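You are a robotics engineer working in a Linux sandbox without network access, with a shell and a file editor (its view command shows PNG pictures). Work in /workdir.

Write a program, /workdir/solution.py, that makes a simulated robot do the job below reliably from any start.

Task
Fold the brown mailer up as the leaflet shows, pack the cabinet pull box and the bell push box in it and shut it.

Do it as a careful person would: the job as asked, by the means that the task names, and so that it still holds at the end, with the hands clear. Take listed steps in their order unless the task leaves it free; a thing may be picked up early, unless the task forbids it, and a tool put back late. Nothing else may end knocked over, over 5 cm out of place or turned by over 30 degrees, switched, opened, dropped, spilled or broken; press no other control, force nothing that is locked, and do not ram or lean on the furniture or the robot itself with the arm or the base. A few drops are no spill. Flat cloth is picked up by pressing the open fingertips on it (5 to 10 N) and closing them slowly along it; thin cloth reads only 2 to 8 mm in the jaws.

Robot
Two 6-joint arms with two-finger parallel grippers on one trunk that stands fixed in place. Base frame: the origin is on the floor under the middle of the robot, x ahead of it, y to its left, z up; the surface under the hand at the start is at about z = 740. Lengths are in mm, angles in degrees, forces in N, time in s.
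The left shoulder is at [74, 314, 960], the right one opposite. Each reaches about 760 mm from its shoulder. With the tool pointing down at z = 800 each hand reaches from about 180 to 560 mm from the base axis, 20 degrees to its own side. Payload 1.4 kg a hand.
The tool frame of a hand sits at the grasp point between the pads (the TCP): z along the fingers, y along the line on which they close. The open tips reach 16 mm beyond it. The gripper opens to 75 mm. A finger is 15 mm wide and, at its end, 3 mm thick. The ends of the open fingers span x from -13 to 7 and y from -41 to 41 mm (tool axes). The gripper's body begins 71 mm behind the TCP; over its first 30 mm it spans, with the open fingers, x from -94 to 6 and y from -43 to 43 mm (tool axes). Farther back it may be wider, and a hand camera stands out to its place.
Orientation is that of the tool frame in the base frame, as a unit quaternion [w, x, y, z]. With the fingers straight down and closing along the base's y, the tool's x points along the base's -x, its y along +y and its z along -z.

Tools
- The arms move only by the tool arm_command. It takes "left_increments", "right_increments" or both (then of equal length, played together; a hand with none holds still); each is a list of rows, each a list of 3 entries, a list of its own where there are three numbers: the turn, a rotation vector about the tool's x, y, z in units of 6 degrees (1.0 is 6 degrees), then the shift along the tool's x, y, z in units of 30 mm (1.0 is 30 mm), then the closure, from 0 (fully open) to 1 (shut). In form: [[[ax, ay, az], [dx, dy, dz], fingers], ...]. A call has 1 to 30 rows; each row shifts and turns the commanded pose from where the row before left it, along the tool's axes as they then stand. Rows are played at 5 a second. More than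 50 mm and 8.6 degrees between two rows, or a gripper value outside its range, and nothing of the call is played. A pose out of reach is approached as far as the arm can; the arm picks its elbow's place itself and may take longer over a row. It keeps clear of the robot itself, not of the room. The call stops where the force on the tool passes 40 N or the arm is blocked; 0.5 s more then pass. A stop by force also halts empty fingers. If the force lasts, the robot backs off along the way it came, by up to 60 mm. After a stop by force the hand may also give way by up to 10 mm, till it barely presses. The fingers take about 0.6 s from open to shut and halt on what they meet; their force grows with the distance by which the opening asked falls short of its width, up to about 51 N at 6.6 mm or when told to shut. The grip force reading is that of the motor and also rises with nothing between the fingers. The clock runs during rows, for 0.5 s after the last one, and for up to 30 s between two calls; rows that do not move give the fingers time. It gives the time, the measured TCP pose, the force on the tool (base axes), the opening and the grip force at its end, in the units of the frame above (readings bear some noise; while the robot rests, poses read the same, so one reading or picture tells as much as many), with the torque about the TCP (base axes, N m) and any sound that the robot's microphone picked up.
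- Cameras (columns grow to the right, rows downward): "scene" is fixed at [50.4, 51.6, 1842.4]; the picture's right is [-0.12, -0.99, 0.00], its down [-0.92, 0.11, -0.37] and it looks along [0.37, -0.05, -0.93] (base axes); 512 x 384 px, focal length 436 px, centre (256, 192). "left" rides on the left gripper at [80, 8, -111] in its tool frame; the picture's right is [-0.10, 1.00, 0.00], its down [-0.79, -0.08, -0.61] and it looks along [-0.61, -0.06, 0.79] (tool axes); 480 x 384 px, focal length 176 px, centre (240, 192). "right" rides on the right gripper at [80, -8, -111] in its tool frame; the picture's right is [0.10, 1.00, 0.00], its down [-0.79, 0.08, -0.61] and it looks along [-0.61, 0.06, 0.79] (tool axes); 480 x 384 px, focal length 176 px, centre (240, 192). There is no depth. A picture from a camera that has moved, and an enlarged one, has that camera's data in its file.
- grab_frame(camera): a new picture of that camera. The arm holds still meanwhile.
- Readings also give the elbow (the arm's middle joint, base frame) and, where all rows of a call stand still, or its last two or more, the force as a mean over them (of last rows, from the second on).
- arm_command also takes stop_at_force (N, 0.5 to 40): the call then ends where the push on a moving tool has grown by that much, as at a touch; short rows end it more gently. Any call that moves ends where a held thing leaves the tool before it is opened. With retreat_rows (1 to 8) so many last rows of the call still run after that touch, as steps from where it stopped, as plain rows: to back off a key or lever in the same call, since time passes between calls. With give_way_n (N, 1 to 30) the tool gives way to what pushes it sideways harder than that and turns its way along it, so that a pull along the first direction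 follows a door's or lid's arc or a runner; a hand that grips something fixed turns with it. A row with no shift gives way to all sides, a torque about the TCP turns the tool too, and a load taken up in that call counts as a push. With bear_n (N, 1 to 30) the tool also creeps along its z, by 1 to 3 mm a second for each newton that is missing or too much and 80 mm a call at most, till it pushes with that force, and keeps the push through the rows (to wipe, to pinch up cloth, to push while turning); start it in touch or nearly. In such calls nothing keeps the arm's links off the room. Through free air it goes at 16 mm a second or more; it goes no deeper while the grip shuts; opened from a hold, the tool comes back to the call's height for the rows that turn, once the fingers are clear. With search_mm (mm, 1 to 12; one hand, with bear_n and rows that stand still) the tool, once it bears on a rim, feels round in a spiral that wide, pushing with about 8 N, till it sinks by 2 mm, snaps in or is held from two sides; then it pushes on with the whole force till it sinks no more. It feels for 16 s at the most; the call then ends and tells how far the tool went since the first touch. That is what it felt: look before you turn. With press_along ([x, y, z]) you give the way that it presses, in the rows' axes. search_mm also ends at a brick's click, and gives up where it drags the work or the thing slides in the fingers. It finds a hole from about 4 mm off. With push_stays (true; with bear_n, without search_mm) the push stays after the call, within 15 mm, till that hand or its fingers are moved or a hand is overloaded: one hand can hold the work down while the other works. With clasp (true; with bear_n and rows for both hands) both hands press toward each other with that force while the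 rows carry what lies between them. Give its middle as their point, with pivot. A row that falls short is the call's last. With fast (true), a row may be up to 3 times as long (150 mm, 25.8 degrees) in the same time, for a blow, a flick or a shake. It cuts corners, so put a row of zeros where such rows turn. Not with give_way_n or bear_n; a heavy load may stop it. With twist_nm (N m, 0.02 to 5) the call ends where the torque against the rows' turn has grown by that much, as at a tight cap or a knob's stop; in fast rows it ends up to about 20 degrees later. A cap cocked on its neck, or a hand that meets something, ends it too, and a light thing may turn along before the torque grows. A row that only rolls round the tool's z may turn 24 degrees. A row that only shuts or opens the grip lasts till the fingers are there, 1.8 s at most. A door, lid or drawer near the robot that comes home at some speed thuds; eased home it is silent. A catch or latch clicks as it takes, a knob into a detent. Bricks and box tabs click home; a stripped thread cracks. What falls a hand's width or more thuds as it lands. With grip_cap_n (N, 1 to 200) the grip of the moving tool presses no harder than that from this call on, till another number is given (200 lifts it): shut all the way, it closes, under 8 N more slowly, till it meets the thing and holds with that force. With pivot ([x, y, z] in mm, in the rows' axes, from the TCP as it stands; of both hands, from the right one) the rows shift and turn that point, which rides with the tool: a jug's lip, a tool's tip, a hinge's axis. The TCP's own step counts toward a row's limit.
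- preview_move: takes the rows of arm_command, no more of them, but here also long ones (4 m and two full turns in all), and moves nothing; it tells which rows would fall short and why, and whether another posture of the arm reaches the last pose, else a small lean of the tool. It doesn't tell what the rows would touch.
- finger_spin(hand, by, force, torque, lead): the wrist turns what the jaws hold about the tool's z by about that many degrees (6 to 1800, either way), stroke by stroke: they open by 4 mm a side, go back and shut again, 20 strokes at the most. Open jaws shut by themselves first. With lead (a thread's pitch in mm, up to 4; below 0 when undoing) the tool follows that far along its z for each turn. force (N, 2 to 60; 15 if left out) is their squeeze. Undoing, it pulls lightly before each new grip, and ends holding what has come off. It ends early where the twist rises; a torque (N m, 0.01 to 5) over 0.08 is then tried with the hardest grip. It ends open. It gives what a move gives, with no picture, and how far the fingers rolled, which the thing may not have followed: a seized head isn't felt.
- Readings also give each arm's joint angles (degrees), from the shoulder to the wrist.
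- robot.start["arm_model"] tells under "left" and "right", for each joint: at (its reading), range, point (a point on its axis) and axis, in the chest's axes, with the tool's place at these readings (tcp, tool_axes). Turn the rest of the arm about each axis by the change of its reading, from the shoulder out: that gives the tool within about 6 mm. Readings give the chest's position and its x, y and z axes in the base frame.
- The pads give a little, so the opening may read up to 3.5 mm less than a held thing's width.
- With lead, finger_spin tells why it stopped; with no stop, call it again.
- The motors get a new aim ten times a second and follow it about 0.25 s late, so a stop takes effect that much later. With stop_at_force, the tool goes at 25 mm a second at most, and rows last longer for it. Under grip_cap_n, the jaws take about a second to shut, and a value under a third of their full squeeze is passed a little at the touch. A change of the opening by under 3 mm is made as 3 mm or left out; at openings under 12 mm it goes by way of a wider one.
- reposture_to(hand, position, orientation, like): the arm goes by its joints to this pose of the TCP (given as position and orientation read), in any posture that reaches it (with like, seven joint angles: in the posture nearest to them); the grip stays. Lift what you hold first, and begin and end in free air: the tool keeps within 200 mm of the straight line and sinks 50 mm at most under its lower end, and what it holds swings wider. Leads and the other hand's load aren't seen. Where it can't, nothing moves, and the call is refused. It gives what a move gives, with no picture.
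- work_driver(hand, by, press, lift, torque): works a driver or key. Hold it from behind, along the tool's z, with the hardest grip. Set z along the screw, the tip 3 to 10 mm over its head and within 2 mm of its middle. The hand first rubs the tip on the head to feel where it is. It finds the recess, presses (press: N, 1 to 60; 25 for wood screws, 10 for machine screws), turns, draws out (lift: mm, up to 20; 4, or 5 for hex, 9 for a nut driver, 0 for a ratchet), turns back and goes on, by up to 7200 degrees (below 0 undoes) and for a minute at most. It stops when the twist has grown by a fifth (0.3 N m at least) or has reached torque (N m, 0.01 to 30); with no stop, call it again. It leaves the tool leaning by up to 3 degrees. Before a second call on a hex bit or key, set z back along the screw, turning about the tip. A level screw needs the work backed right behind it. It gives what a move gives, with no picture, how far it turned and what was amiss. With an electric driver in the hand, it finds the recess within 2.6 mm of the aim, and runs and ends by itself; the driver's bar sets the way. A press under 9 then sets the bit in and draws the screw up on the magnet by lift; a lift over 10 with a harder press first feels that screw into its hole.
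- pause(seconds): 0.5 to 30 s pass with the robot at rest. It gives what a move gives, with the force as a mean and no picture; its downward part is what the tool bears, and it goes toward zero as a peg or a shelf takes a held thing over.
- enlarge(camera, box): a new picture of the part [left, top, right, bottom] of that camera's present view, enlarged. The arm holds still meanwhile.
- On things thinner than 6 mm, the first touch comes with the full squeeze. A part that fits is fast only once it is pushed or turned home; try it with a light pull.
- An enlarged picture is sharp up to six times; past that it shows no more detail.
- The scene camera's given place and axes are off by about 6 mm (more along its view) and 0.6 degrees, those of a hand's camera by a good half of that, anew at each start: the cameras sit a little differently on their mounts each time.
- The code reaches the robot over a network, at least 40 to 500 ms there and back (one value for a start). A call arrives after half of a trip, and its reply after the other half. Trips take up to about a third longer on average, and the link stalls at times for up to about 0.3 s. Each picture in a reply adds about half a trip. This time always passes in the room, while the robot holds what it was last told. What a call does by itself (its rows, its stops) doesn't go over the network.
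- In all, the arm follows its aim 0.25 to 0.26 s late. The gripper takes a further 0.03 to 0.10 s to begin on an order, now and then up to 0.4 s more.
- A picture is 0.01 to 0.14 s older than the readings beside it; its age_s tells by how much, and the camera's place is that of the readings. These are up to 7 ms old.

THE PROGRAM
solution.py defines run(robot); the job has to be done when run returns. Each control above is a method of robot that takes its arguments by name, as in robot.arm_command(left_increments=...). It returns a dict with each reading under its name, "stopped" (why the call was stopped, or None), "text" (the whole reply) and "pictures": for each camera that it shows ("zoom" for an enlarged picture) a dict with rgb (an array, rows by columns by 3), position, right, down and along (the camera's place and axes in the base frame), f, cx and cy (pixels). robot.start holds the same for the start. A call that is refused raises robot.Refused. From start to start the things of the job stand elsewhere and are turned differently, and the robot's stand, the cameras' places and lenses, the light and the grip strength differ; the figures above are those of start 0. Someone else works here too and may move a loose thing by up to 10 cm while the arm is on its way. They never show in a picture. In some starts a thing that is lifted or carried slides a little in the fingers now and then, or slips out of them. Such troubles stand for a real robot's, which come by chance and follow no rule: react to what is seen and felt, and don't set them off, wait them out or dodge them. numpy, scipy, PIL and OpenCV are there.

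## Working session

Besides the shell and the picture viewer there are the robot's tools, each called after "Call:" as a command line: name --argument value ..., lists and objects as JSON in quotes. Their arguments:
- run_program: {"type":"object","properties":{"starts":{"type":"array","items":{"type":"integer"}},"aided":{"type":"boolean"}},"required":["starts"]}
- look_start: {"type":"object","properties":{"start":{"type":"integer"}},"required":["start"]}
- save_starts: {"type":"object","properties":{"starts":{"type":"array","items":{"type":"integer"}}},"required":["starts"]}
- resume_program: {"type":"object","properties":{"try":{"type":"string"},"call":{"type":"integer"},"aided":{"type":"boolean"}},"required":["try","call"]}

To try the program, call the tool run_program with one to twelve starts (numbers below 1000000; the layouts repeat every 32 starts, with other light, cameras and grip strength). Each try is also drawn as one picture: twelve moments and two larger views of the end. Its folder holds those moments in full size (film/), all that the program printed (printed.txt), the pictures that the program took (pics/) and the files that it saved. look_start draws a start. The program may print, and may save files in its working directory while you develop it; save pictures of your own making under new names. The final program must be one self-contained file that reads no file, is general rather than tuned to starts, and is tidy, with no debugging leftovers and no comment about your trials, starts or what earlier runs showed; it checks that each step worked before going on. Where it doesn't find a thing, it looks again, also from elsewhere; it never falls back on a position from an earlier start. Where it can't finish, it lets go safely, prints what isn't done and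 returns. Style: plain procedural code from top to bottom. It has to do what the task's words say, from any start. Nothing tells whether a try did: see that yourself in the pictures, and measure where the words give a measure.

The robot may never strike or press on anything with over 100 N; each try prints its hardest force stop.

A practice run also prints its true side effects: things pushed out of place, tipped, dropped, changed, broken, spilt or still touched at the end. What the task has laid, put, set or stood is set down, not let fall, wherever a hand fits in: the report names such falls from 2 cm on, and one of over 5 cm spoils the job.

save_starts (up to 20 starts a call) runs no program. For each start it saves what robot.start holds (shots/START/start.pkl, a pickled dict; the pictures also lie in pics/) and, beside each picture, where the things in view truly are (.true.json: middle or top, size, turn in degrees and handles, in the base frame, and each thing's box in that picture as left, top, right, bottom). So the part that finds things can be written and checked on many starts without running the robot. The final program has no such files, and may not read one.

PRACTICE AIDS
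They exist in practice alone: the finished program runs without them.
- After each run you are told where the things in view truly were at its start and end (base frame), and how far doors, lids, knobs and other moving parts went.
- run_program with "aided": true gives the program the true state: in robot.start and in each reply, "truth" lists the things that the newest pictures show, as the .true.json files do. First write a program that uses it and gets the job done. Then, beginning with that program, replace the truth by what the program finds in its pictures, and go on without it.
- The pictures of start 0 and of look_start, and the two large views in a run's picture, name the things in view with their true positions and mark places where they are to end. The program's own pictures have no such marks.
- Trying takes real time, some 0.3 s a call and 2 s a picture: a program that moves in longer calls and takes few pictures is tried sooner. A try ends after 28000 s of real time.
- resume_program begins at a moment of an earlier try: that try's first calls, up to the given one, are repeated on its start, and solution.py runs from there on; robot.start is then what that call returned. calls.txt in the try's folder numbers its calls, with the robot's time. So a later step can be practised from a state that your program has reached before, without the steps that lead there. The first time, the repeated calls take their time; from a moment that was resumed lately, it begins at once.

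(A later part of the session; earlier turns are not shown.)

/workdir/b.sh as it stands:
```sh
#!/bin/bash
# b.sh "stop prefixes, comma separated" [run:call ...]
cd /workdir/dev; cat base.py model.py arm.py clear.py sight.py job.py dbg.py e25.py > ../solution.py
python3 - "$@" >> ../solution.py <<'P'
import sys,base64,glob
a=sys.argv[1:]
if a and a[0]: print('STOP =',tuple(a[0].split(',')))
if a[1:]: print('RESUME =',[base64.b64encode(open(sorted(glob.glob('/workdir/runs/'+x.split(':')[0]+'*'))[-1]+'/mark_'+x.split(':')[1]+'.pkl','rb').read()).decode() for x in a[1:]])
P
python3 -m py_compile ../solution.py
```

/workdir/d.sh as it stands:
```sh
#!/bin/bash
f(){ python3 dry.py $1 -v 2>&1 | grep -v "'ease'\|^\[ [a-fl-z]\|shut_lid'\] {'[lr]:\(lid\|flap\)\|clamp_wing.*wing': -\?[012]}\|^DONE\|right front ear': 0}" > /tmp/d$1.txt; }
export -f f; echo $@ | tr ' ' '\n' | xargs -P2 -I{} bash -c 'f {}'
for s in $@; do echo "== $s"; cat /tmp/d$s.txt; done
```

```bash
cd /workdir/dev; wc -l *.py; cat b.sh; cat d.sh; cat job.py
```

```text
    15 aid.py
   226 arm.py
    85 base.py
    20 cal2.py
    41 calstudy.py
    24 check.py
   150 clear.py
   110 dbg.py
    18 e1.py
    62 e10.py
    18 e11.py
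    27 e12.py
    22 e13.py
    15 e14.py
    23 e15.py
    20 e16.py
    28 e17.py
    30 e18.py
    12 e19.py
    23 e2.py
     5 e20.py
    13 e21.py
    17 e22.py
    13 e23.py
    11 e24.py
     9 e25.py
    19 e3.py
    30 e4.py
    11 e5.py
    36 e6.py
    30 e7.py
    42 e8.py
    38 e9.py
    48 flatfit.py
    27 fric.py
   855 job.py
   873 job_054.py
   482 job_old.py
    30 lib.py
   107 model.py
    67 motion.py
   366 sight.py
  4098 total


# ---------------------------------------------------------------- small moves
def approach(hand, T, grip, check=True):
    """Goes to a pose near the mailer and makes sure that the mailer is still where it was."""
    reach_for(hand, T, grip, 2 * check)
    if check:
        glance(hand)


def pinch(hand, what, thinnest=0.8):
    move({hand: aim(hand)}, grip=1, rest=4, grip_cap_n=200)
    show(hand, 'pinch')
    if not thinnest < last[hand + '_finger_gap'] < 14:
        raise Hitch(f'{what} was missed')


def ease(hand):
    move({hand: aim(hand)}, push={hand: 0 * UP})


def hold(hand, R, x, y, force=20):
    """Presses the shut fingers on the mailer's floor."""
    approach(hand, at(hand, R, [x, y, 90]), 1)
    move({hand: at(hand, R, [x, y, 8])}, step=15, rest=1)
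    move({hand: at(hand, R, [x, y, 1])}, step=4)
    move({hand: aim(hand)}, push={hand: -force * UP})


def let_go(hand, height=100):
    ease(hand)
    move({hand: shifted(aim(hand), height * UP)}, step=20)


def back_off():
    """Sets down what is carried, lets go and draws both hands back along their fingers."""
    for hand in HANDS:
        for _ in range(3):
            try:
                ease(hand)
                if len(arms[hand]['load']) and last[hand + '_finger_gap'] > 12:
                    drop = apply(aim(hand), TIP)[2] - TABLE - 10
                    move({hand: shifted(aim(hand), -drop * UP)}, step=5, stop_at_force=8)
            except Hitch:
                pass
            try:
                arms[hand]['load'] = np.zeros((0, 4))
                move({hand: aim(hand)}, gap=min(75, last[hand + '_finger_gap'] + 18), rest=2)
                T = aim(hand)
                if T[2, 3] < TABLE + 200 and clearance(hand, [arms[hand]['q']])[0] < 40:
                    move({hand: shifted(T, -55 * T[:3, 2] + 10 * UP)}, step=12)
                break
            except Hitch:
                pass


def see_to(what, done, step, tries=4):
    """Repeats a step, with a new look each time, till it is seen to be done."""
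    for _ in range(tries):
        if done():
            return
        mark(what)
        try:
            step()
            look()
        except Hitch as why:
            print(f'{what}: {why}')
            dbg(True, 'HITCH', why)
            recover()
    if not done():
        raise Unfinished(what)


def recover():
    for _ in range(3):
        try:
            back_off()
            return look()
        except Hitch:
            pass
    raise Unfinished("the arms can't get clear")


# ---------------------------------------------------------------- making room
def room(M):
    """Least distance of the flat blank at M from the things on the table and from the robot."""
    rim = np.c_[apply(M, RIM_AT[::4]), np.zeros(len(RIM_AT[::4]))]
    return min(rim[:, 0].min() - 120, *(gap_to_block(rim, *block).min() for block in things.values()))


def first_clear(places, balls):
    """The first of some poses of the mailer that keeps the balls that go with it off the leaflet, else the clearest."""
    spare = lambda M: min(gap_to_block(balls(M), *things[part]).min() for part in ('foot', 'face'))
    return max((table_pose(*place) for place in places), key=lambda M: min(spare(M), 14))


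def choose_places():
    """Where the mailer is worked on at each stage, within the arms' reach and clear of the leaflet, and where the boxes wait."""
    def right_arm(*poses):
        return lambda M: np.vstack([arm_balls('right', joints_for('right', at('right', R, p, frame=M)), 0) for R, p in poses])
    world['flat'] = first_clear([(410 - k, 110 + 18 * k, -56 + 2 * k) for k in range(5)],
                                lambda M: np.c_[apply(M, RIM_AT), 0 * RIM_PANEL])
    world['left'] = table_pose(430, 10, -90)
    world['right'] = first_clear([(430, 10 + 15 * k, -90 - 5.5 * k) for k in range(4)], right_arm(
        (slant(180, 33), (256, -30, 1)), (slant(160, 45), (161, 106, 46)), (slant(160, 45), (129, 92, 21))))
    world['lid'] = first_clear([(442 - 9 * k, 10 - 4 * k, -92 - k) for k in range(3)], right_arm((slant(180, 20, 0), (170, 70, 135))))
    world['cabinet pull box'] = table_pose(380, world['flat'][1, 3] + 410, 0, TABLE + 10)
    world['bell push box'] = table_pose(340, -430, 0, TABLE + 10)
    dbg(True, 'places', [(*world[k][:2, 3].round().tolist(), round(yaw_of(world[k]))) for k in ('flat', 'right', 'lid')])


def presser(hand, point):
    """Pose of shut fingers standing on a point, leaning back toward their shoulder the farther off it is."""
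    away = point[:2] - [60, -300 * SIDE[hand]]
    dip = max(np.interp(np.linalg.norm(away), [330, 560, 680], [80, 55, 38]), np.interp(point[0], [300, 380], [78, 38]))
    R = slant(np.degrees(np.arctan2(away[1], away[0])), dip, -60 * SIDE[hand])
    return pose(R, point - R @ TIP)


def drag(tracks, force, check):
    """Presses a finger of each hand on the first point of its track and draws it along the track."""
    place = lambda k, up=0: {h: presser(h, track[k] + up * UP) for h, track in tracks.items()}
    for hand in tracks:
        arms[hand]['tip'] = TIP
    swing(place(0, 70), grip=1, rest=2)
    check()
    move(place(0, 6), step=15, rest=1)
    move(place(0), step=4, push={h: -force * UP for h in tracks}, rest=1)
    for k in range(1, 6):
        pull = {h: track[k] - track[k - 1] for h, track in tracks.items()}
        move(place(k), step=10, push={h: 0.55 * force * v / max(np.linalg.norm(v), 5) - force * UP for h, v in pull.items()})
    move({h: aim(h) for h in tracks}, push={h: 0 * UP for h in tracks})
    move({h: shifted(aim(h), 70 * UP) for h in tracks}, step=15)


def drag_blank():
    """Slides and turns the flat blank one stroke toward its place, about its middle and clear of the other things."""
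    middle = twist([0, 55, 0, 0, 0, 0])
    start, goal = world['M'] @ middle, world['flat'] @ middle
    turn = rotvec(goal[:3, :3] @ start[:3, :3].T)[2]
    way_to = lambda end: [between(start, end, s) @ inv(middle) for s in np.linspace(0, 1, 6)]

    def cost(end):
        tight = np.maximum(min(15, room(world['M']), room(world['flat'])) - np.array([room(M) for M in way_to(end)[1:]]), 0).sum()
        left, unturned = apart(end, goal)
        return 6 * tight + left * (0.3 if unturned > 1 else 1) + 3 * unturned + 3 * max(apart(start, end)[0] - 170, 0)
    ends = [pose(rot(UP, np.clip(turn, -most, most)) @ start[:3, :3], goal[:3, 3] + shift)
            for most in (50, 25, 0) for shift in grid((0, -40, 40), (0, 50, -50, -100, -160), [0])]
    way = way_to(min(ends, key=cost))
    spots = np.array([(x, y, 0.5) for x, y in [(0, 0), (0, 95), (0, 185), (0, -95), (60, 190), (-60, 190), (0, 275)]
                      + [(s * x, y) for s in (1, -1) for x, y in ((135, 0), (203, 0), (120, 92), (120, -92), (60, 95), (60, -95))]])
    tracks = np.array([apply(M, spots) for M in way])
    reach = {h: np.linalg.norm(tracks[..., :2] - [60, -300 * SIDE[h]], axis=-1) for h in HANDS}
    strain = {h: np.maximum(np.abs(reach[h] - 400) - 70, 0).max(0) + 2 * np.maximum(310 - tracks[..., 0], 0).max(0) for h in HANDS}
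    across = (tracks[:, :, None, 1] - tracks[:, None, :, 1]).min(0)
    total = strain['left'][:, None] + strain['right'] + 3 * np.maximum(190 - across, 0) - 0.1 * np.minimum(across, 320)
    picks = np.unravel_index(total.argmin(), total.shape)
    dbg(True, 'drag', way[-1][:2, 3].round(), round(yaw_of(way[-1])), spots[picks[0]][:2], spots[picks[1]][:2], round(total.min()))
    drag({h: tracks[:, k] for h, k in zip(HANDS, picks)}, 7, lambda: glance('right'))


def blank_placed():
    shift, turn = apart(world['M'], world['flat'])
    return shift < 18 and turn < 5


# ---------------------------------------------------------------- handling the two boxes
def hand_for(name):
    return 'left' if ITEMS[name][0] == 'teal' else 'right'


def check_item(hand, name):
    """Looks at a box from the hand that is about to take it."""
    before = things[name][0]
    if not fit_item([take(hand)], name, before, 130):
        raise Hitch(f'the {name} is not where it was')
    where()
    shift, turn = apart(before, things[name][0])
    return shift < 25 and min(turn, 180 - turn) < 15


def item_grip(P, way, lean, along=0):
    """Tool pose with the jaws across a box at P, its camera toward one end or the other (way) and leaning from there."""
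    R = rot([0, 1, 0], lean) @ axes([0, 0, -1], x=[1, 0, 0])
    return pose(rot(UP, way) @ P[:3, :3], P[:3, 3]) @ pose(R, [along, 0, -1] - R @ TIP)


def best_grip(hand, name, put, leans):
    """The way and lean that suit both the box's place and the goal, and the degrees that they leave the joints."""
    def margin(way, lean):
        poses = item_grip(things[name][0], way, lean), put(lean)
        return min(posture(hand, shifted(T, up * UP))[1] for T in poses for up in (0, 70))
    way, lean = max([(way, lean) for way in (0, 180) for lean in leans], key=lambda o: min(20, margin(*o)) - abs(o[1]) / 10)
    return way, lean, margin(way, lean)


def pick(hand, name, way, lean):
    """Takes a box in a light grip; gives the tool's pose."""
    half = ITEMS[name][1]
    before = things[name][0]
    reach_for(hand, shifted(item_grip(before, way, lean), 70 * UP), 0)
    if not check_item(hand, name):
        raise Hitch(f'the {name} has been moved')
    T = item_grip(things[name][0], way + 180 * (apart(before, things[name][0])[1] > 90), lean)
    move({hand: shifted(T, 25 * UP)}, step=20, rest=1)
    settle(hand)
    move({hand: T}, step=10, rest=1)
    move({hand: T}, grip=1, rest=6, grip_cap_n=15)
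    check_load(hand, name)
    ends = apply(inv(T) @ things.pop(name)[0], grid(np.linspace(-1, 1, 6) * (half[0] - 10), [-12, 12], [0]))
    arms[hand]['load'] = np.c_[ends, np.full(len(ends), 12)]
    return T


def check_load(hand, name):
    show(hand, 'load')
    if not 15 < last[hand + '_finger_gap'] < 2 * ITEMS[name][1][1] + 6:
        raise Hitch(f'the {name} is not in the fingers')


def release(hand, gap):
    move({hand: aim(hand)}, gap=gap, rest=3)
    arms[hand]['load'] = np.zeros((0, 4))


def refind(name):
    """Looks for a box from above the place where it should be, then everywhere."""
    hand = hand_for(name)
    spot = things[name][0] if name in things else world[name]
    reach_for(hand, presser(hand, spot[:3, 3] + 190 * UP), 0)
    if not fit_item([take(hand)], name, spot, 130):
        find_item(name)
    where()


def park(name):
    """Sets a box aside, out of the blank's way; one beyond reach is first drawn nearer."""
    hand = hand_for(name)
    refind(name)
    put = lambda lean: item_grip(world[name], 180, lean)
    way, lean, margin = best_grip(hand, name, put, (0, -12, 12, 24))
    dbg(True, 'park', name, way, lean, round(margin))
    if margin < 6:
        top = things[name][0][:3, 3] + 10 * UP
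        pull = 130 * unit([*([200, -330 * SIDE[hand]] - top[:2]), 0])
        drag({hand: [top + s * pull for s in np.linspace(0, 1, 6)]}, 6, lambda: None)
        things[name] = (shifted(things[name][0], pull), things[name][1])
    else:
        T = pick(hand, name, way, lean)
        move({hand: [shifted(T, 16 * UP), shifted(put(lean), 16 * UP)]}, step=18)
        move({hand: put(lean)}, step=6, rest=1)
        release(hand, 75)
        move({hand: shifted(put(lean), 80 * UP)}, step=20)
    refind(name)


def parked(name):
    return name in things and np.linalg.norm((things[name][0] - world[name])[:2, 3]) < 45


def in_mailer(name):
    """Where a box lies in the mailer frame, if it lies in the mailer."""
    if name in things:
        spot = (inv(world['M']) @ things[name][0])[:3, 3]
        if (np.abs(spot[:2]) < [75, 50]).all():
            return spot


def look_inside(name):
    hand = hand_for(name)
    reach_for(hand, at(hand, slant(105, 70, 0), [10, -25, 135]), 0)
    if not fit_item([take(hand)], name, shifted(world['M'], 12 * UP), 70):
        find_item(name)
    where()


def pack(name, spot, tilt):
    """Sets a box on the mailer's floor, the hand leaning away from the lid."""
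    hand, half = hand_for(name), ITEMS[name][1]
    if name not in things:
        find_item(name)
    upright = lambda lean: rot([1, 0, 0], tilt) @ rot([0, 1, 0], lean) @ axes([0, 0, -1], x=[1, 0, 0])
    height = 1.5 + half[1] * np.sin(np.radians(tilt)) + 9 * np.cos(np.radians(tilt))
    put = lambda lean: at(hand, upright(lean), [*spot, height])
    way, lean, margin = best_grip(hand, name, put, (0, 10, 20, 30))
    if margin < 3:
        return park(name)
    T = pick(hand, name, way, lean)
    B, back = put(lean), own(hand, [0, -np.tan(np.radians(tilt)), 1])
    move({hand: shifted(T, 90 * UP)}, step=20)
    swing({hand: shifted(B, 60 * back + 30 * UP)})
    check_load(hand, name)
    move({hand: shifted(B, 30 * UP)}, step=15, rest=1)
    settle(hand)
    move({hand: B}, step=5, push={hand: -2 * UP}, rest=1)
    show(hand, 'down')
    release(hand, 2 * half[1] + 7)
    move({hand: shifted(B, 90 * back)}, step=12, push={hand: 0 * UP})
    look_inside(name)


def slide_bell_box(end):
    """Slides the bell push box to Y = end: forward with a finger behind it, backward with one on its top."""
    hand, (x, start, _) = 'right', in_mailer('bell push box')
    forward_ = end < start
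    R = rot([1, 0, 0], 28 if forward_ else 15) @ rot([0, 1, 0], 15 if forward_ else 20) @ axes([0, 0, -1], x=[1, 0, 0])
    a, b, z = (min(start + 38, 48), end + 30, 12) if forward_ else (start + 4, end + 9, 21)
    approach(hand, at(hand, R, [x, a - 25, 90]), 1)
    move({hand: at(hand, R, [x, a, 30])}, step=15, rest=1)
    settle(hand)
    move({hand: at(hand, R, [x, a, z])}, step=4, push={hand: -4 * UP * (not forward_)}, rest=1)
    move({hand: at(hand, R, [x, b, z])}, step=4, push={hand: own(hand, [0, 2, -4]) * (not forward_)}, rest=2)
    if forward_:
        settle(hand)
    show(hand, 'slid')
    ease(hand)
    move({hand: [at(hand, R, [x, b + 5 * forward_, z + 5]), at(hand, R, [x, b - 28, 100])]}, step=15)
    look_inside('bell push box')


# ---------------------------------------------------------------- front and back wall
def crease_torque(angle, length=190):
    """N mm that a crease takes while it is being bent to that angle."""
    return (13 * min(1, angle / 15) + 0.36 * angle) * 4.0 * length / 190


def prise(hand, panel, hinge, out, length, camera, lean, top=45):
    """Bends a flat panel up a little: one finger bears behind its crease, the other lifts its edge."""
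< truncated lines 373-580 >
...olds[hand + ' top'] + folds[hand + ' inner'] > 160


def hold_back_ear(hand):
    """Takes a back ear between the fingers and presses it down, which stands the back wall upright."""
    def grip(wall, ear, up=0):
        F = panel_frames({'back': wall, 'right back ear': ear})['right back ear']
        R = F[:3, :3] @ panel_frames({'back': 90, 'right back ear': 90})['right back ear'][:3, :3].T
        return at(hand, R @ slant(90, 42, 0), apply(F, [94.9 + 38, HALF_Y + 30, 0]) + up * UP)
    wall, ear = folds['back'], folds[hand + ' back ear']
    approach(hand, grip(wall, ear, 70), 0.5)
    move({hand: grip(wall, ear)}, step=15, rest=1)
    settle(hand)
    pinch(hand, 'the ear')
    move({hand: aim(hand)}, push={hand: -5 * UP})
    move({hand: grip(91, 90)}, step=4, turn=3, push={hand: -15 * UP}, rest=2)
    show(hand, 'upright')
    folds.update({'back': 90, hand + ' back ear': 90})


def side_frame(outer, top=0, inner=0):
    return panel_frames({'right outer': outer, 'right top': top, 'right inner': inner})['right inner']


def over_side(dip, tilt=22):
    """Tool pointing inward and down at a side, leaning away from the lid."""
    return slant(180, dip) @ rot([0, 1, 0], -tilt)


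def lift_side(hand):
    """Tips the mailer up by its front wall, slides a finger under a side and lifts that, so that it stays half way up."""
    def under(outer, reach, off):
        F = side_frame(outer, 3, 2)
        return at(hand, over_side(33, 0), apply(F, [172 + reach, -30, -off])), own(hand, F[:3, 2])
    holder = OTHER[hand]
    take_front(holder, world[hand])
    move({holder: front_grip(holder, 32)}, step=8, rest=1)
    show(holder, 'tipped')
    slide_under(hand, over_side(33, 0), (256, -30), (218, -30))
    move({hand: under(10, 46, 14)[0], holder: front_grip(holder)}, step=6, rest=1)
    lean_front(holder, 92)
    for *way, force in ((25, 46, 9, 1.5), (50, 44, 4, 1.5), (74, 42, 3, 1.5), (40, 46, 6, 0), (32, 86, 16, 0)):
        T, normal = under(*way)
        move({hand: T}, step=10, push={hand: normal * force}, rest=1)
        show(hand, f'lift {way}')
    folds[hand + ' outer'] = 34
    swing({hand: rest_pose(hand)})
    leave_front(holder)


def roll_side(hand):
    """Rolls a side over the ears between the open fingers and squeezes it together."""
    def place(outer, top, inner, reach, dip, clear):
        tip, R = apply(side_frame(outer, top, inner), [172 + reach, -22, -3]), over_side(dip)
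        inside = apply(inv(side_frame(outer)), tip)[2]
        gap = min(75, (inside + clear) / np.cos(np.radians(outer - dip)))
        upper = np.array([1.5, np.sign(R[2, 1] - R[0, 1]) * gap / 2, 15])
        return at(hand, R, tip, upper), gap, upper * [1, SIDE[hand], 1]
    rests = [folds[f'{hand} {part}'] for part in ('outer', 'top', 'inner')]
    T, gap, _ = place(rests[0] - 12, *rests[1:], 46, 33, 28)
    approach(hand, T, 1 - gap / 75, check=False)
    for *way, force in ((rests[0] + 6, 2, 2, 46, 33, 30, 1.5), (62, 4, 3, 44, 33, 40, 1.5), (80, 5, 4, 40, 33, 40, 2),
                        (90, 14, 9, 38, 33, 26, 4.5), (90, 42, 8, 38, 34, 10, 4), (90, 72, 8, 38, 40, 5, 3.5),
                        (89, 97, 14, 40, 58, 4, 4), (88, 98, 38, 44, 72, 4, 3), (87, 97, 56, 46, 82, 3, 2), (87, 95, 68, 44, 90, 3, 0)):
        way[:3] = np.maximum(way[:3], rests).round().tolist()
        T, gap, arms[hand]['tip'] = place(*way)
        move({hand: T}, step=8, turn=3, gap=gap, push={hand: own(hand, side_frame(*way[:3])[:3, 2]) * force}, rest=1)
        show(hand, f'roll {way[:3]}', arms[hand]['tip'])
    arms[hand]['tip'] = TIP
    move({hand: aim(hand)}, gap=32, rest=1)
    move({hand: astride_side(hand, 13, 89)}, step=5, rest=1)
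    move({hand: astride_side(hand, 13)}, step=1.5, gap=12, rest=1)
    move({hand: astride_side(hand, 13)}, grip=1, rest=6, grip_cap_n=200)
    show(hand, 'squeeze')
    if not 6 < last[hand + '_finger_gap'] < 12:
        raise Hitch(f"the {hand} side won't close")
    follow(hand, astride_side(hand, 13))
    folds.update({f'{hand} {part}': 90 for part in ('outer', 'top', 'inner', 'front ear', 'back ear')}, front=90, back=90)


def astride_side(hand, z, x=95, y=-18):
    return at(hand, over_side(90), [x, y, z])


def seat_side(hand):
    """Squeezes a rolled side, draws its inner wall down and presses on its top; true once its tabs have clicked."""
    sounds.clear()
    move({hand: aim(hand)}, gap=26, rest=2)
    move({hand: astride_side(hand, 24)}, step=10, rest=1)
    move({hand: aim(hand)}, grip=1, rest=5, grip_cap_n=200)
    move({hand: aim(hand)}, grip=1, rest=3, grip_cap_n=10)
    for force in (6, 11, 15, 19):
        if not clicked():
            move({hand: astride_side(hand, 20)}, push={hand: -force * UP}, rest=2)
            show(hand, f'draw {force}')
    ease(hand)
    move({hand: aim(hand)}, gap=28, rest=2)
    move({hand: astride_side(hand, 80, y=-8)}, step=12)
    move({hand: aim(hand)}, gap=4, rest=3)
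    settle(hand)
    for force in (6, 15):
        move({hand: astride_side(hand, 71, y=-8)}, step=3, push={hand: -force * UP}, rest=2)
    show(hand, 'seat')
    let_go(hand, 50)
    return clicked()


def clicked():
    return any('click' in sound for sound in sounds)


def fold_side(hand):
    holder = OTHER[hand]
    if side_home(hand):
        approach(hand, astride_side(hand, 110), 0.6)
        move({hand: astride_side(hand, 75)}, step=15, rest=1)
        settle(hand)
        world[hand + ' seated'] = seat_side(hand)
    elif open_ears(hand):
        fold_ears(hand)
    elif folds[hand + ' outer'] < 20:
        lift_side(hand)
    elif not (side_home(holder) or stands_at(hand)):
        bring_to(hand)
    else:
        by_front = side_home(holder)
        if by_front:
            take_front(holder, world[hand])
            lean_front(holder, 89, 15)
        else:
            hold_back_ear(holder)
        sounds.clear()
        roll_side(hand)
        world[hand + ' seated'] = clicked() | seat_side(hand)
        swing({hand: rest_pose(hand)})
        if by_front:
            leave_front(holder)
        else:
            ease(holder)
            move({holder: aim(holder)}, grip=0.5, rest=2)
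            let_go(holder)


# ---------------------------------------------------------------- the lid
def lid_frame(lid, flap=None):
    return panel_frames({'back': 90, 'lid': lid, 'flap': flap or 0})['lid' if flap is None else 'flap']


def straddle(hand, x, front, behind, lid=None):
    """Fingers from the side astride the lid, their tips x from its middle and so far before and behind it."""
    F = lid_frame(folds['lid'] if lid is None else lid)
    R = F[:3, :3] @ rot(UP, 20) @ axes([-1, 0, 0], x=[0, -1, 0])
    return at(hand, R, apply(F, [x, 196, (front + behind) / 2]))


def follow_wing(hand, path):
    for angle, reach, force in path:
        c, s = np.cos(np.radians(angle)), np.sin(np.radians(angle))
        front, behind = reach * s - 3 * c - 2.5 * (angle < 80), np.interp(angle, [85, 110], [-9, -2.5])
        push = own(hand, lid_frame(folds['lid'])[:3, :3] @ [-s, 0, max(c, 0)]) * force
        move({hand: straddle(hand, 87.1 + reach * c + 3 * s, front, behind)}, step=8, gap=front - behind, push={hand: push}, rest=1)


def clamp_wing(hand, check):
    """Folds a wing over between the opening fingers and squeezes it flat on the lid."""
    path = [step for step in ((15, 49, 2), (40, 47, 3), (65, 45, 3), (90, 43, 3), (115, 41, 3), (138, 38, 2))
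            if step[0] > folds[hand + ' wing'] - 10]
    front = -14 if path[0][0] < 50 else 34
    approach(hand, straddle(hand, 170, front, -14), 1 - (front + 14) / 75, check)
    move({hand: straddle(hand, 137, front, -14)}, step=15, rest=1)
    settle(hand)
    follow_wing(hand, path)
    move({hand: straddle(hand, 57, 4.5, -1.5)}, step=3, gap=6, push={hand: 0 * UP})
    pinch(hand, 'the wing', 3.5)
    folds[hand + ' wing'] = 175


def free_wing(hand):
    follow_wing(hand, [(140, 38, 0), (115, 41, 0), (90, 43, 0)])
    move({hand: straddle(hand, 135, 40, -9)}, step=15)
    folds[hand + ' wing'] = 100


def flap_grip(flap, x=65):
    """The right hand's hold on the tuck flap from the side."""
    F = lid_frame(folds['lid'], flap)
    return at('right', F[:3, :3] @ rot(UP, 9) @ axes([-1, 0, 0], x=[0, -1, 0]), apply(F, [x, 268.6, 0]))


def fold_flap():
    """Pinches the tuck flap and turns it square; it springs half way back."""
    start = folds['flap']
    approach('right', flap_grip(start, 115), 0.55, check=False)
    for x in (92, 65):
        move({'right': flap_grip(start, x)}, step=10, rest=1)
        settle('right')
    pinch('right', 'the tuck flap')
    move({'right': [flap_grip(a) for a in np.linspace(start, 87, 9)[1:]]}, step=8, turn=4, rest=16)
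    show('right', 'flap')
    move({'right': [flap_grip(a) for a in (75, 64, 52)]}, step=8, turn=4, rest=1)
    move({'right': aim('right')}, gap=30, rest=2)
    move({'right': flap_grip(52, 120)}, step=15)
    folds['flap'] = 48


def crease_lid():
    """Tips the clamped lid most of the way down and lets it come back, so that it rests leaning forward."""
    tipped = lambda angles: {'left': [straddle('left', 57, 4.5, -1.5, a) for a in angles]}
    move(tipped(np.linspace(folds['lid'], 55, 8)[1:]), step=8, turn=3, push={'left': -6 * UP}, rest=8)
    show('left', 'tipped')
    move(tipped((45, 35, 26)), step=8, turn=3, push={'left': -3 * UP})
    ease('left')
    folds['lid'] = 26


def lid_ready():
    return min(folds['left wing'], folds['right wing']) > 90 and folds['flap'] > 36 and folds['lid'] > 17


def ready_lid():
    """With the left hand clamping its wing on the lid, folds the flap and the other wing, then creases the lid."""
    upright = folds['lid'] < 12 and folds['flap'] < 25
    if upright:
        take_front('right', world['lid'])
        lean_front('right', 90)
    clamp_wing('left', not upright)
    move({'left': aim('left')}, push={'left': -10 * UP})
    if upright:
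        leave_front('right')
    look(['right'])
    if folds['flap'] <= 36:
        fold_flap()
    if folds['right wing'] <= 90:
        clamp_wing('right', False)
        move({'right': aim('right')}, rest=6)
        free_wing('right')
    look(['right'])
    if folds['flap'] > 36 and folds['right wing'] > 90 and folds['lid'] <= 17:
        swing({'right': rest_pose('right')})
        crease_lid()
    ease('left')
    free_wing('left')


def astride_lid(point, finger, gap, dip):
    """The right hand's pose with its lower (1) or upper (-1) fingertip at a point, pointing toward the lid's hinge."""
    R = rot([1, 0, 0], 90 - dip) @ rot([0, 1, 0], 28) @ axes([0, 0, -1], x=[1, 0, 0])
    return at('right', R, point, [5, finger * gap / 2, 15])


def shut_lid():
    """Lowers the lid with one finger on it and one guiding the flap in, while the left hand backs the mailer."""
    if not lid_ready():
        return ready_lid()
    lid, flap = folds['lid'], folds['flap']
    stop = lambda y, z: at('left', slant(180, 38, 0), [-3, y, z])
    nudge = lambda lid, flap: astride_lid(apply(lid_frame(lid, flap), [8, 247.6 + 32, -2.5]), 1, 37, 55)
    press = lambda lid, dip: astride_lid(apply(lid_frame(lid), [8, 247.6 - 32, -2.5]), -1, 75, dip)
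    approach('right', shifted(nudge(lid, flap), 45 * UP), 1 - 37 / 75)
    arms['right']['tip'] = np.array([5, 37 / 2, 15])
    move({'right': shifted(nudge(lid, flap), 8 * UP)}, step=12, rest=1)
    settle('right')
    move({'right': [nudge(*w) for w in np.linspace((lid, flap), (47, max(flap, 56)), 4)]}, step=6, push={'right': -1 * UP}, rest=1)
    lid, flap = 47, max(flap, 56)
    folds.update(lid=lid, flap=flap)
    approach('left', stop(90, 100), 1, check=False)
    move({'left': stop(76, 52)}, step=12, rest=1)
    settle('left')
    move({'left': stop(68, 52)}, step=3, rest=1, push={'left': own('left', [0, -1, 0])})
    for goal, force, down in (((48, 72), 3, 0), ((50, 88), 5, 1), ((52, 103), 6, 2), ((55, 115), 7, 3), ((62, 115), 7, 3), ((69, 112), 6, 3)):
        way = np.linspace((lid, flap), goal, 3)[1:]
        lid, flap = goal
        push = own('right', lid_frame(lid, flap)[:3, 2]) * force - down * UP
        move({'right': [nudge(*w) for w in way], 'left': [aim('left')] * 2}, step=5, rest=1,
             push={'right': push, 'left': -0.8 * push * [1, 1, 0]})
        settle('right', within=3, tries=2, most=4)
        show('right', f'tuck {goal}')
    move({'right': nudge(72, 104), 'left': aim('left')}, step=3, push={'right': -3 * UP, 'left': 0 * UP}, rest=1)
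    arms['right'].update(tip=np.array([5, -75 / 2, 15]), trim=np.zeros(6))
    move({'right': press(74, 68)}, step=3, gap=75, rest=2)
    move({'right': [press(82, 72), press(90, 75)]}, step=5, push={'right': -4 * UP}, rest=2)
    move({'right': aim('right')}, push={'right': -10 * UP}, rest=15)
    show('right', 'home')
    ease('right')
    move({'right': shifted(aim('right'), own('right', [0, -20, 70]))}, step=8)
    move({'left': [stop(80, 60), stop(85, 120)]}, step=15)
    folds.update(lid=90, flap=90)


# ---------------------------------------------------------------- the job
def do_job():
    teal, red = ITEMS
    if 'flat' not in world:
        take_stock()
        choose_places()
    if 'calibrated' not in world:
        for name in ITEMS:
            see_to(f'set the {name} aside', lambda: parked(name), lambda: park(name), 5)
        see_to('move the blank within reach', blank_placed, drag_blank, 14)
        see_to('calibrate the arms', lambda: world.get('calibrated'), lambda: world.update(calibrated=calibrate(7)))
    if folds['front'] < 3:
        see_to('lift the wing', lambda: folds['left wing'] > 6, raise_back)
    if 'walls' not in world:
        see_to('raise the front wall', lambda: folds['front'] > 80, raise_front, 6)
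        see_to('raise the back wall', lambda: folds['back'] > 60, raise_back)
        world['walls'] = True
        see_to('square the mailer up', lambda: stands_at('right'), lambda: bring_to('right'))
    for hand in ('right', 'left'):
        see_to(f'fold the {hand} ears in', lambda: not open_ears(hand), lambda: fold_ears(hand))
    for hand in ('right', 'left'):
        see_to(f'lift the {hand} side', lambda: folds[hand + ' outer'] > 20, lambda: lift_side(hand))
    for hand in ('right', 'left'):
        see_to(f'roll the {hand} side in', lambda: side_home(hand) and world.get(hand + ' seated'), lambda: fold_side(hand), 7)
    see_to(f'pack the {red}', lambda: in_mailer(red) is not None, lambda: pack(red, (5, 0), 10))
    if in_mailer(teal) is None:
        see_to('make room beside it', lambda: in_mailer(red)[1] < -17, lambda: slide_bell_box(-24))
    see_to(f'pack the {teal}', lambda: in_mailer(teal) is not None, lambda: pack(teal, (-4, 32), 24))
    look_inside(red)
    see_to('make room for the flap', lambda: in_mailer(red)[1] > -21, lambda: slide_bell_box(-12))
    see_to('shut the lid', lambda: folds['lid'] > 85 and folds['flap'] > 80, shut_lid, 7)cat: b.sh: No such file or directory
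cat: d.sh: No such file or directory
```

```bash
cd /workdir/dev; sed -n 365,585p job.py
```

```text
def raise_front():
    """Pushes the front wall over till it nearly lies on the floor, so that it springs back upright."""
    if folds['front'] < 6:
        return prise('left', 'front', (30, -HALF_Y), (0, -1), 66.2, (1, 0), 20)

    def spot(a, off=5):
        r, x, heading, dip = (np.interp(a, [25, 45, 65, 90, 115, 140], v) for v in (
            [55, 53, 47, 41, 42, 46], [62, 58, 54, 50, 50, 50], [113, 113, 124, 138, 138, 138], [33, 33, 40, 52, 55, 57]))
        c, s = np.cos(np.radians(a)), np.sin(np.radians(a))
        T = at('right', slant(heading, dip), [x, -(HALF_Y + r * c + off * s), max(1.5, r * s - off * c)])
        return T, own('right', [0, s, c]) * crease_torque(a) / r
    hold('left', slant(180, 58), 10, 25)
    if folds['front'] < 35:
        slide_under('right', slant(113, 33), (65, -146), (65, -117))
    else:
        approach('right', spot(folds['front'] - 10, 45)[0], 1, check=False)
    for a in (25, 45, 65, 90, 115, 140):
        if a > folds['front']:
            move({'right': spot(a)[0]}, step=8, turn=4, push={'right': spot(a)[1]})
            show('right', a)
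    move({'right': at('right', slant(138, 59), [50, -14, 17])}, step=6, push={'right': -15 * UP}, rest=40)
    show('right', 'pressed')
    move({'right': at('right', slant(138, 56), [50, -45, 46])}, step=10, push={'right': 0 * UP})
    move({'right': [at('right', slant(138, 55), p) for p in ([50, -85, 46], [60, -110, 90])]}, step=15)
    let_go('left')
    folds.update({'front': 88, 'left front ear': -25, 'right front ear': -25})


def wing_grip(a, bend=None, depth=114):
    """The left hand's hold on the lid's wing while the back wall stands at angle a."""
    if bend is None:
        bend = np.interp(a, [0, 30, 60, 90, 115, 145], [30, 25, 15, -5, -22, -36])
    F = panel_frames({'back': a, 'right wing': bend})['right wing']
    heading = np.interp(world['flat'][1, 3], [110, 182], [191, 195])
    return at('left', F[:3, :3] @ slant(heading, 0), apply(F, [depth, 192, 0]))


def raise_back():
    """Takes the lid by its wing and swings it with the back wall far over the floor, so that they stay up."""
    start = folds['back'] * (folds['back'] > 12)
    if not start and folds['left wing'] < 6:
        return prise('left', 'left wing', (87.1, 190), (1, 0), 57.1, (0, -1), 34)
    hold('right', slant(143, 48, 60), 52, -12)
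    grip = wing_grip(start, folds['left wing'] if start else None)
    before = shifted(grip, own('left', [42, 0, 0]))
    approach('left', shifted(before, 60 * UP), 0.62, check=False)
    move({'left': shifted(before, 6 * UP)}, step=15, rest=1)
    settle('left')
    move({'left': [before, grip]}, step=6, rest=1)
    pinch('left', "the lid's wing")
    for a in range(15, 100, 16):
        if a - 8 > start:
            normal = own('left', [0, -np.sin(np.radians(a)), np.cos(np.radians(a))])
            move({'left': [wing_grip(a - 8), wing_grip(a)]}, step=14, turn=4, push={'left': normal * crease_torque(a) / 80})
    show('left', 'upright')
    move({'left': aim('left')}, push={'left': -6 * UP})
    folds['back'] = 90
    let_go('right', 30)
    move({'right': at('right', slant(143, 48, 60), [135, -35, 90])}, step=20)
    swing({'right': rest_pose('right')})
    move({'left': [wing_grip(a) for a in np.arange(102, 149, 6.5)]}, step=10, turn=4, rest=10)
    show('left', 'over')
    move({'left': [wing_grip(a) for a in (135, 120, 105, 90, 78)]}, step=14, turn=4, push={'left': -2 * UP})
    ease('left')
    move({'left': aim('left')}, grip=0.3, rest=2)
    move({'left': wing_grip(78, None, 175)}, step=15)
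    folds.update({'back': 70, 'left wing': 0})


def front_grip(hand, lift=0):
    F = panel_frames({'front': folds['front']})['front']
    return at(hand, F[:3, :3] @ axes([-0.4, 1, 0], x=[1, 0, 0]), apply(F, [55, -HALF_Y - 42 - lift, 0]))


def take_front(hand, goal):
    """Pinches the front wall and slides the mailer by it to the goal."""
    approach(hand, front_grip(hand, 70), 0.45)
    move({hand: front_grip(hand)}, step=15, rest=1)
    settle(hand)
    pinch(hand, 'the front wall')
    start, way = world['M'], []
    if max(apart(start, goal) / np.array([8, 3])) > 1:
        for s in np.linspace(0, 1, 7)[1:]:
            world['M'] = pose(between(start, goal, s)[:3, :3], between(start, goal, s * s)[:3, 3])
            way.append(front_grip(hand))
        move({hand: way}, step=15, turn=4, rest=1)


def lean_front(hand, angle, force=12):
    """Holds the mailer down by its front wall, which stands at the given angle."""
    folds['front'] = angle
    along = own(hand, [0, np.cos(np.radians(angle)), -np.sin(np.radians(angle))])
    move({hand: aim(hand)}, push={hand: -force / 2 * UP})
    move({hand: front_grip(hand)}, step=6, turn=4, push={hand: force * along}, rest=1)
    show(hand, 'lean')
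    follow(hand, front_grip(hand))
    move({hand: front_grip(hand)})


def follow(hand, grip):
    """Moves the believed place of the mailer by as much as the hand that grips it is off its grip."""
    world['M'] = shifted(world['M'], (apply(tool_pose(hand), TIP) - apply(grip, TIP)) * [1, 1, 0])


def leave_front(hand):
    ease(hand)
    move({hand: aim(hand)}, grip=0.5, rest=2)
    move({hand: front_grip(hand, 80)}, step=20)


def bring_to(place):
    hand = 'right' if yaw_of(world['M']) > -95 else 'left'
    take_front(hand, world[place])
    leave_front(hand)


def stands_at(place):
    shift, turn = apart(world['M'], world[place])
    return shift < 16 and turn < 4.5


# ---------------------------------------------------------------- ears and sides
def fold_ear(hand, wall):
    """Sweeps an ear round till it lies against its wall, so that it springs back square."""
    back, turned = wall == 'back', 0.7 * (-90 - yaw_of(world[hand]))

    def spot(e, reach=40, up=0):
        if back:
            stands, height = np.interp(e, [-20, 25, 90, 135, 175], [folds[wall], 77, 77, 65, 54]), np.interp(e, [0, 90], [34, 25])
            R = slant(*(np.interp(e, [40, 130], v) for v in ([160, 120 + turned], [45, 50], [90, 107])))
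        else:
            stands, height = folds[wall], -30
            R = slant(np.interp(e, [-20, 40], [170, 150]) + turned, 60, np.interp(e, [-20, 60], [20, 90]))
        F = panel_frames({wall: stands, f'right {wall} ear': e})[f'right {wall} ear']
        return at(hand, R, apply(F, [94.9 + reach, np.sign(height) * HALF_Y + height, -5]) + up * UP), own(hand, F[:3, 2])
    rests = folds[f'{hand} {wall} ear']
    first = min(30, rests) - 22
    approach(hand, spot(first, 75, 30)[0] if back else spot(first, 45, 80)[0], 1, check=False)
    move({hand: spot(first)[0]}, step=15)
    show(hand, 'behind')
    for e in range(33 * int(first > -15), 166, 33):
        force = (2.6 if back else 1.6) * (e > rests + 20)
        move({hand: [spot(e - 16)[0], spot(e)[0]]}, step=10, turn=5, push={hand: spot(e)[1] * force})
        settle(hand, within=7, tries=2, most=4)
        show(hand, f'ear {e}')
    move({hand: spot(175)[0]}, step=5, rest=10)
    show(hand, wall + ' ear')
    arms[hand]['trim'] = np.zeros(6)
    move({hand: [spot(130)[0], spot(100)[0], spot(70)[0]]}, step=12, push={hand: 0 * UP})
    move({hand: spot(70, 40, 70)[0]}, step=20)
    folds[f'{hand} {wall} ear'] = 92


def open_ears(hand):
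    return [wall for wall in ('back', 'front') if folds[f'{hand} {wall} ear'] < 80]


def fold_ears(hand):
    holder, walls = OTHER[hand], open_ears(hand)
    take_front(holder, world[hand])
    lean_front(holder, 74)
    for wall in walls:
        fold_ear(hand, wall)
    swing({hand: rest_pose(hand)})
    lean_front(holder, 92)
    leave_front(holder)


def side_home(hand):
    return folds[hand + ' outer'] > 82 and folds[hand + ' top'] + folds[hand + ' inner'] > 160


def hold_back_ear(hand):
    """Takes a back ear between the fingers and presses it down, which stands the back wall upright."""
    def grip(wall, ear, up=0):
        F = panel_frames({'back': wall, 'right back ear': ear})['right back ear']
        R = F[:3, :3] @ panel_frames({'back': 90, 'right back ear': 90})['right back ear'][:3, :3].T
        return at(hand, R @ slant(90, 42, 0), apply(F, [94.9 + 38, HALF_Y + 30, 0]) + up * UP)
    wall, ear = folds['back'], folds[hand + ' back ear']
    approach(hand, grip(wall, ear, 70), 0.5)
    move({hand: grip(wall, ear)}, step=15, rest=1)
    settle(hand)
    pinch(hand, 'the ear')
    move({hand: aim(hand)}, push={hand: -5 * UP})
    move({hand: grip(91, 90)}, step=4, turn=3, push={hand: -15 * UP}, rest=2)
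    show(hand, 'upright')
    folds.update({'back': 90, hand + ' back ear': 90})


def side_frame(outer, top=0, inner=0):
    return panel_frames({'right outer': outer, 'right top': top, 'right inner': inner})['right inner']


def over_side(dip, tilt=22):
    """Tool pointing inward and down at a side, leaning away from the lid."""
    return slant(180, dip) @ rot([0, 1, 0], -tilt)


def lift_side(hand):
    """Tips the mailer up by its front wall, slides a finger under a side and lifts that, so that it stays half way up."""
    def under(outer, reach, off):
        F = side_frame(outer, 3, 2)
        return at(hand, over_side(33, 0), apply(F, [172 + reach, -30, -off])), own(hand, F[:3, 2])
    holder = OTHER[hand]
    take_front(holder, world[hand])
    move({holder: front_grip(holder, 32)}, step=8, rest=1)
    show(holder, 'tipped')
    slide_under(hand, over_side(33, 0), (256, -30), (218, -30))
    move({hand: under(10, 46, 14)[0], holder: front_grip(holder)}, step=6, rest=1)
    lean_front(holder, 92)
    for *way, force in ((25, 46, 9, 1.5), (50, 44, 4, 1.5), (74, 42, 3, 1.5), (40, 46, 6, 0), (32, 86, 16, 0)):
        T, normal = under(*way)
        move({hand: T}, step=10, push={hand: normal * force}, rest=1)
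        show(hand, f'lift {way}')
    folds[hand + ' outer'] = 34
    swing({hand: rest_pose(hand)})
    leave_front(holder)
```

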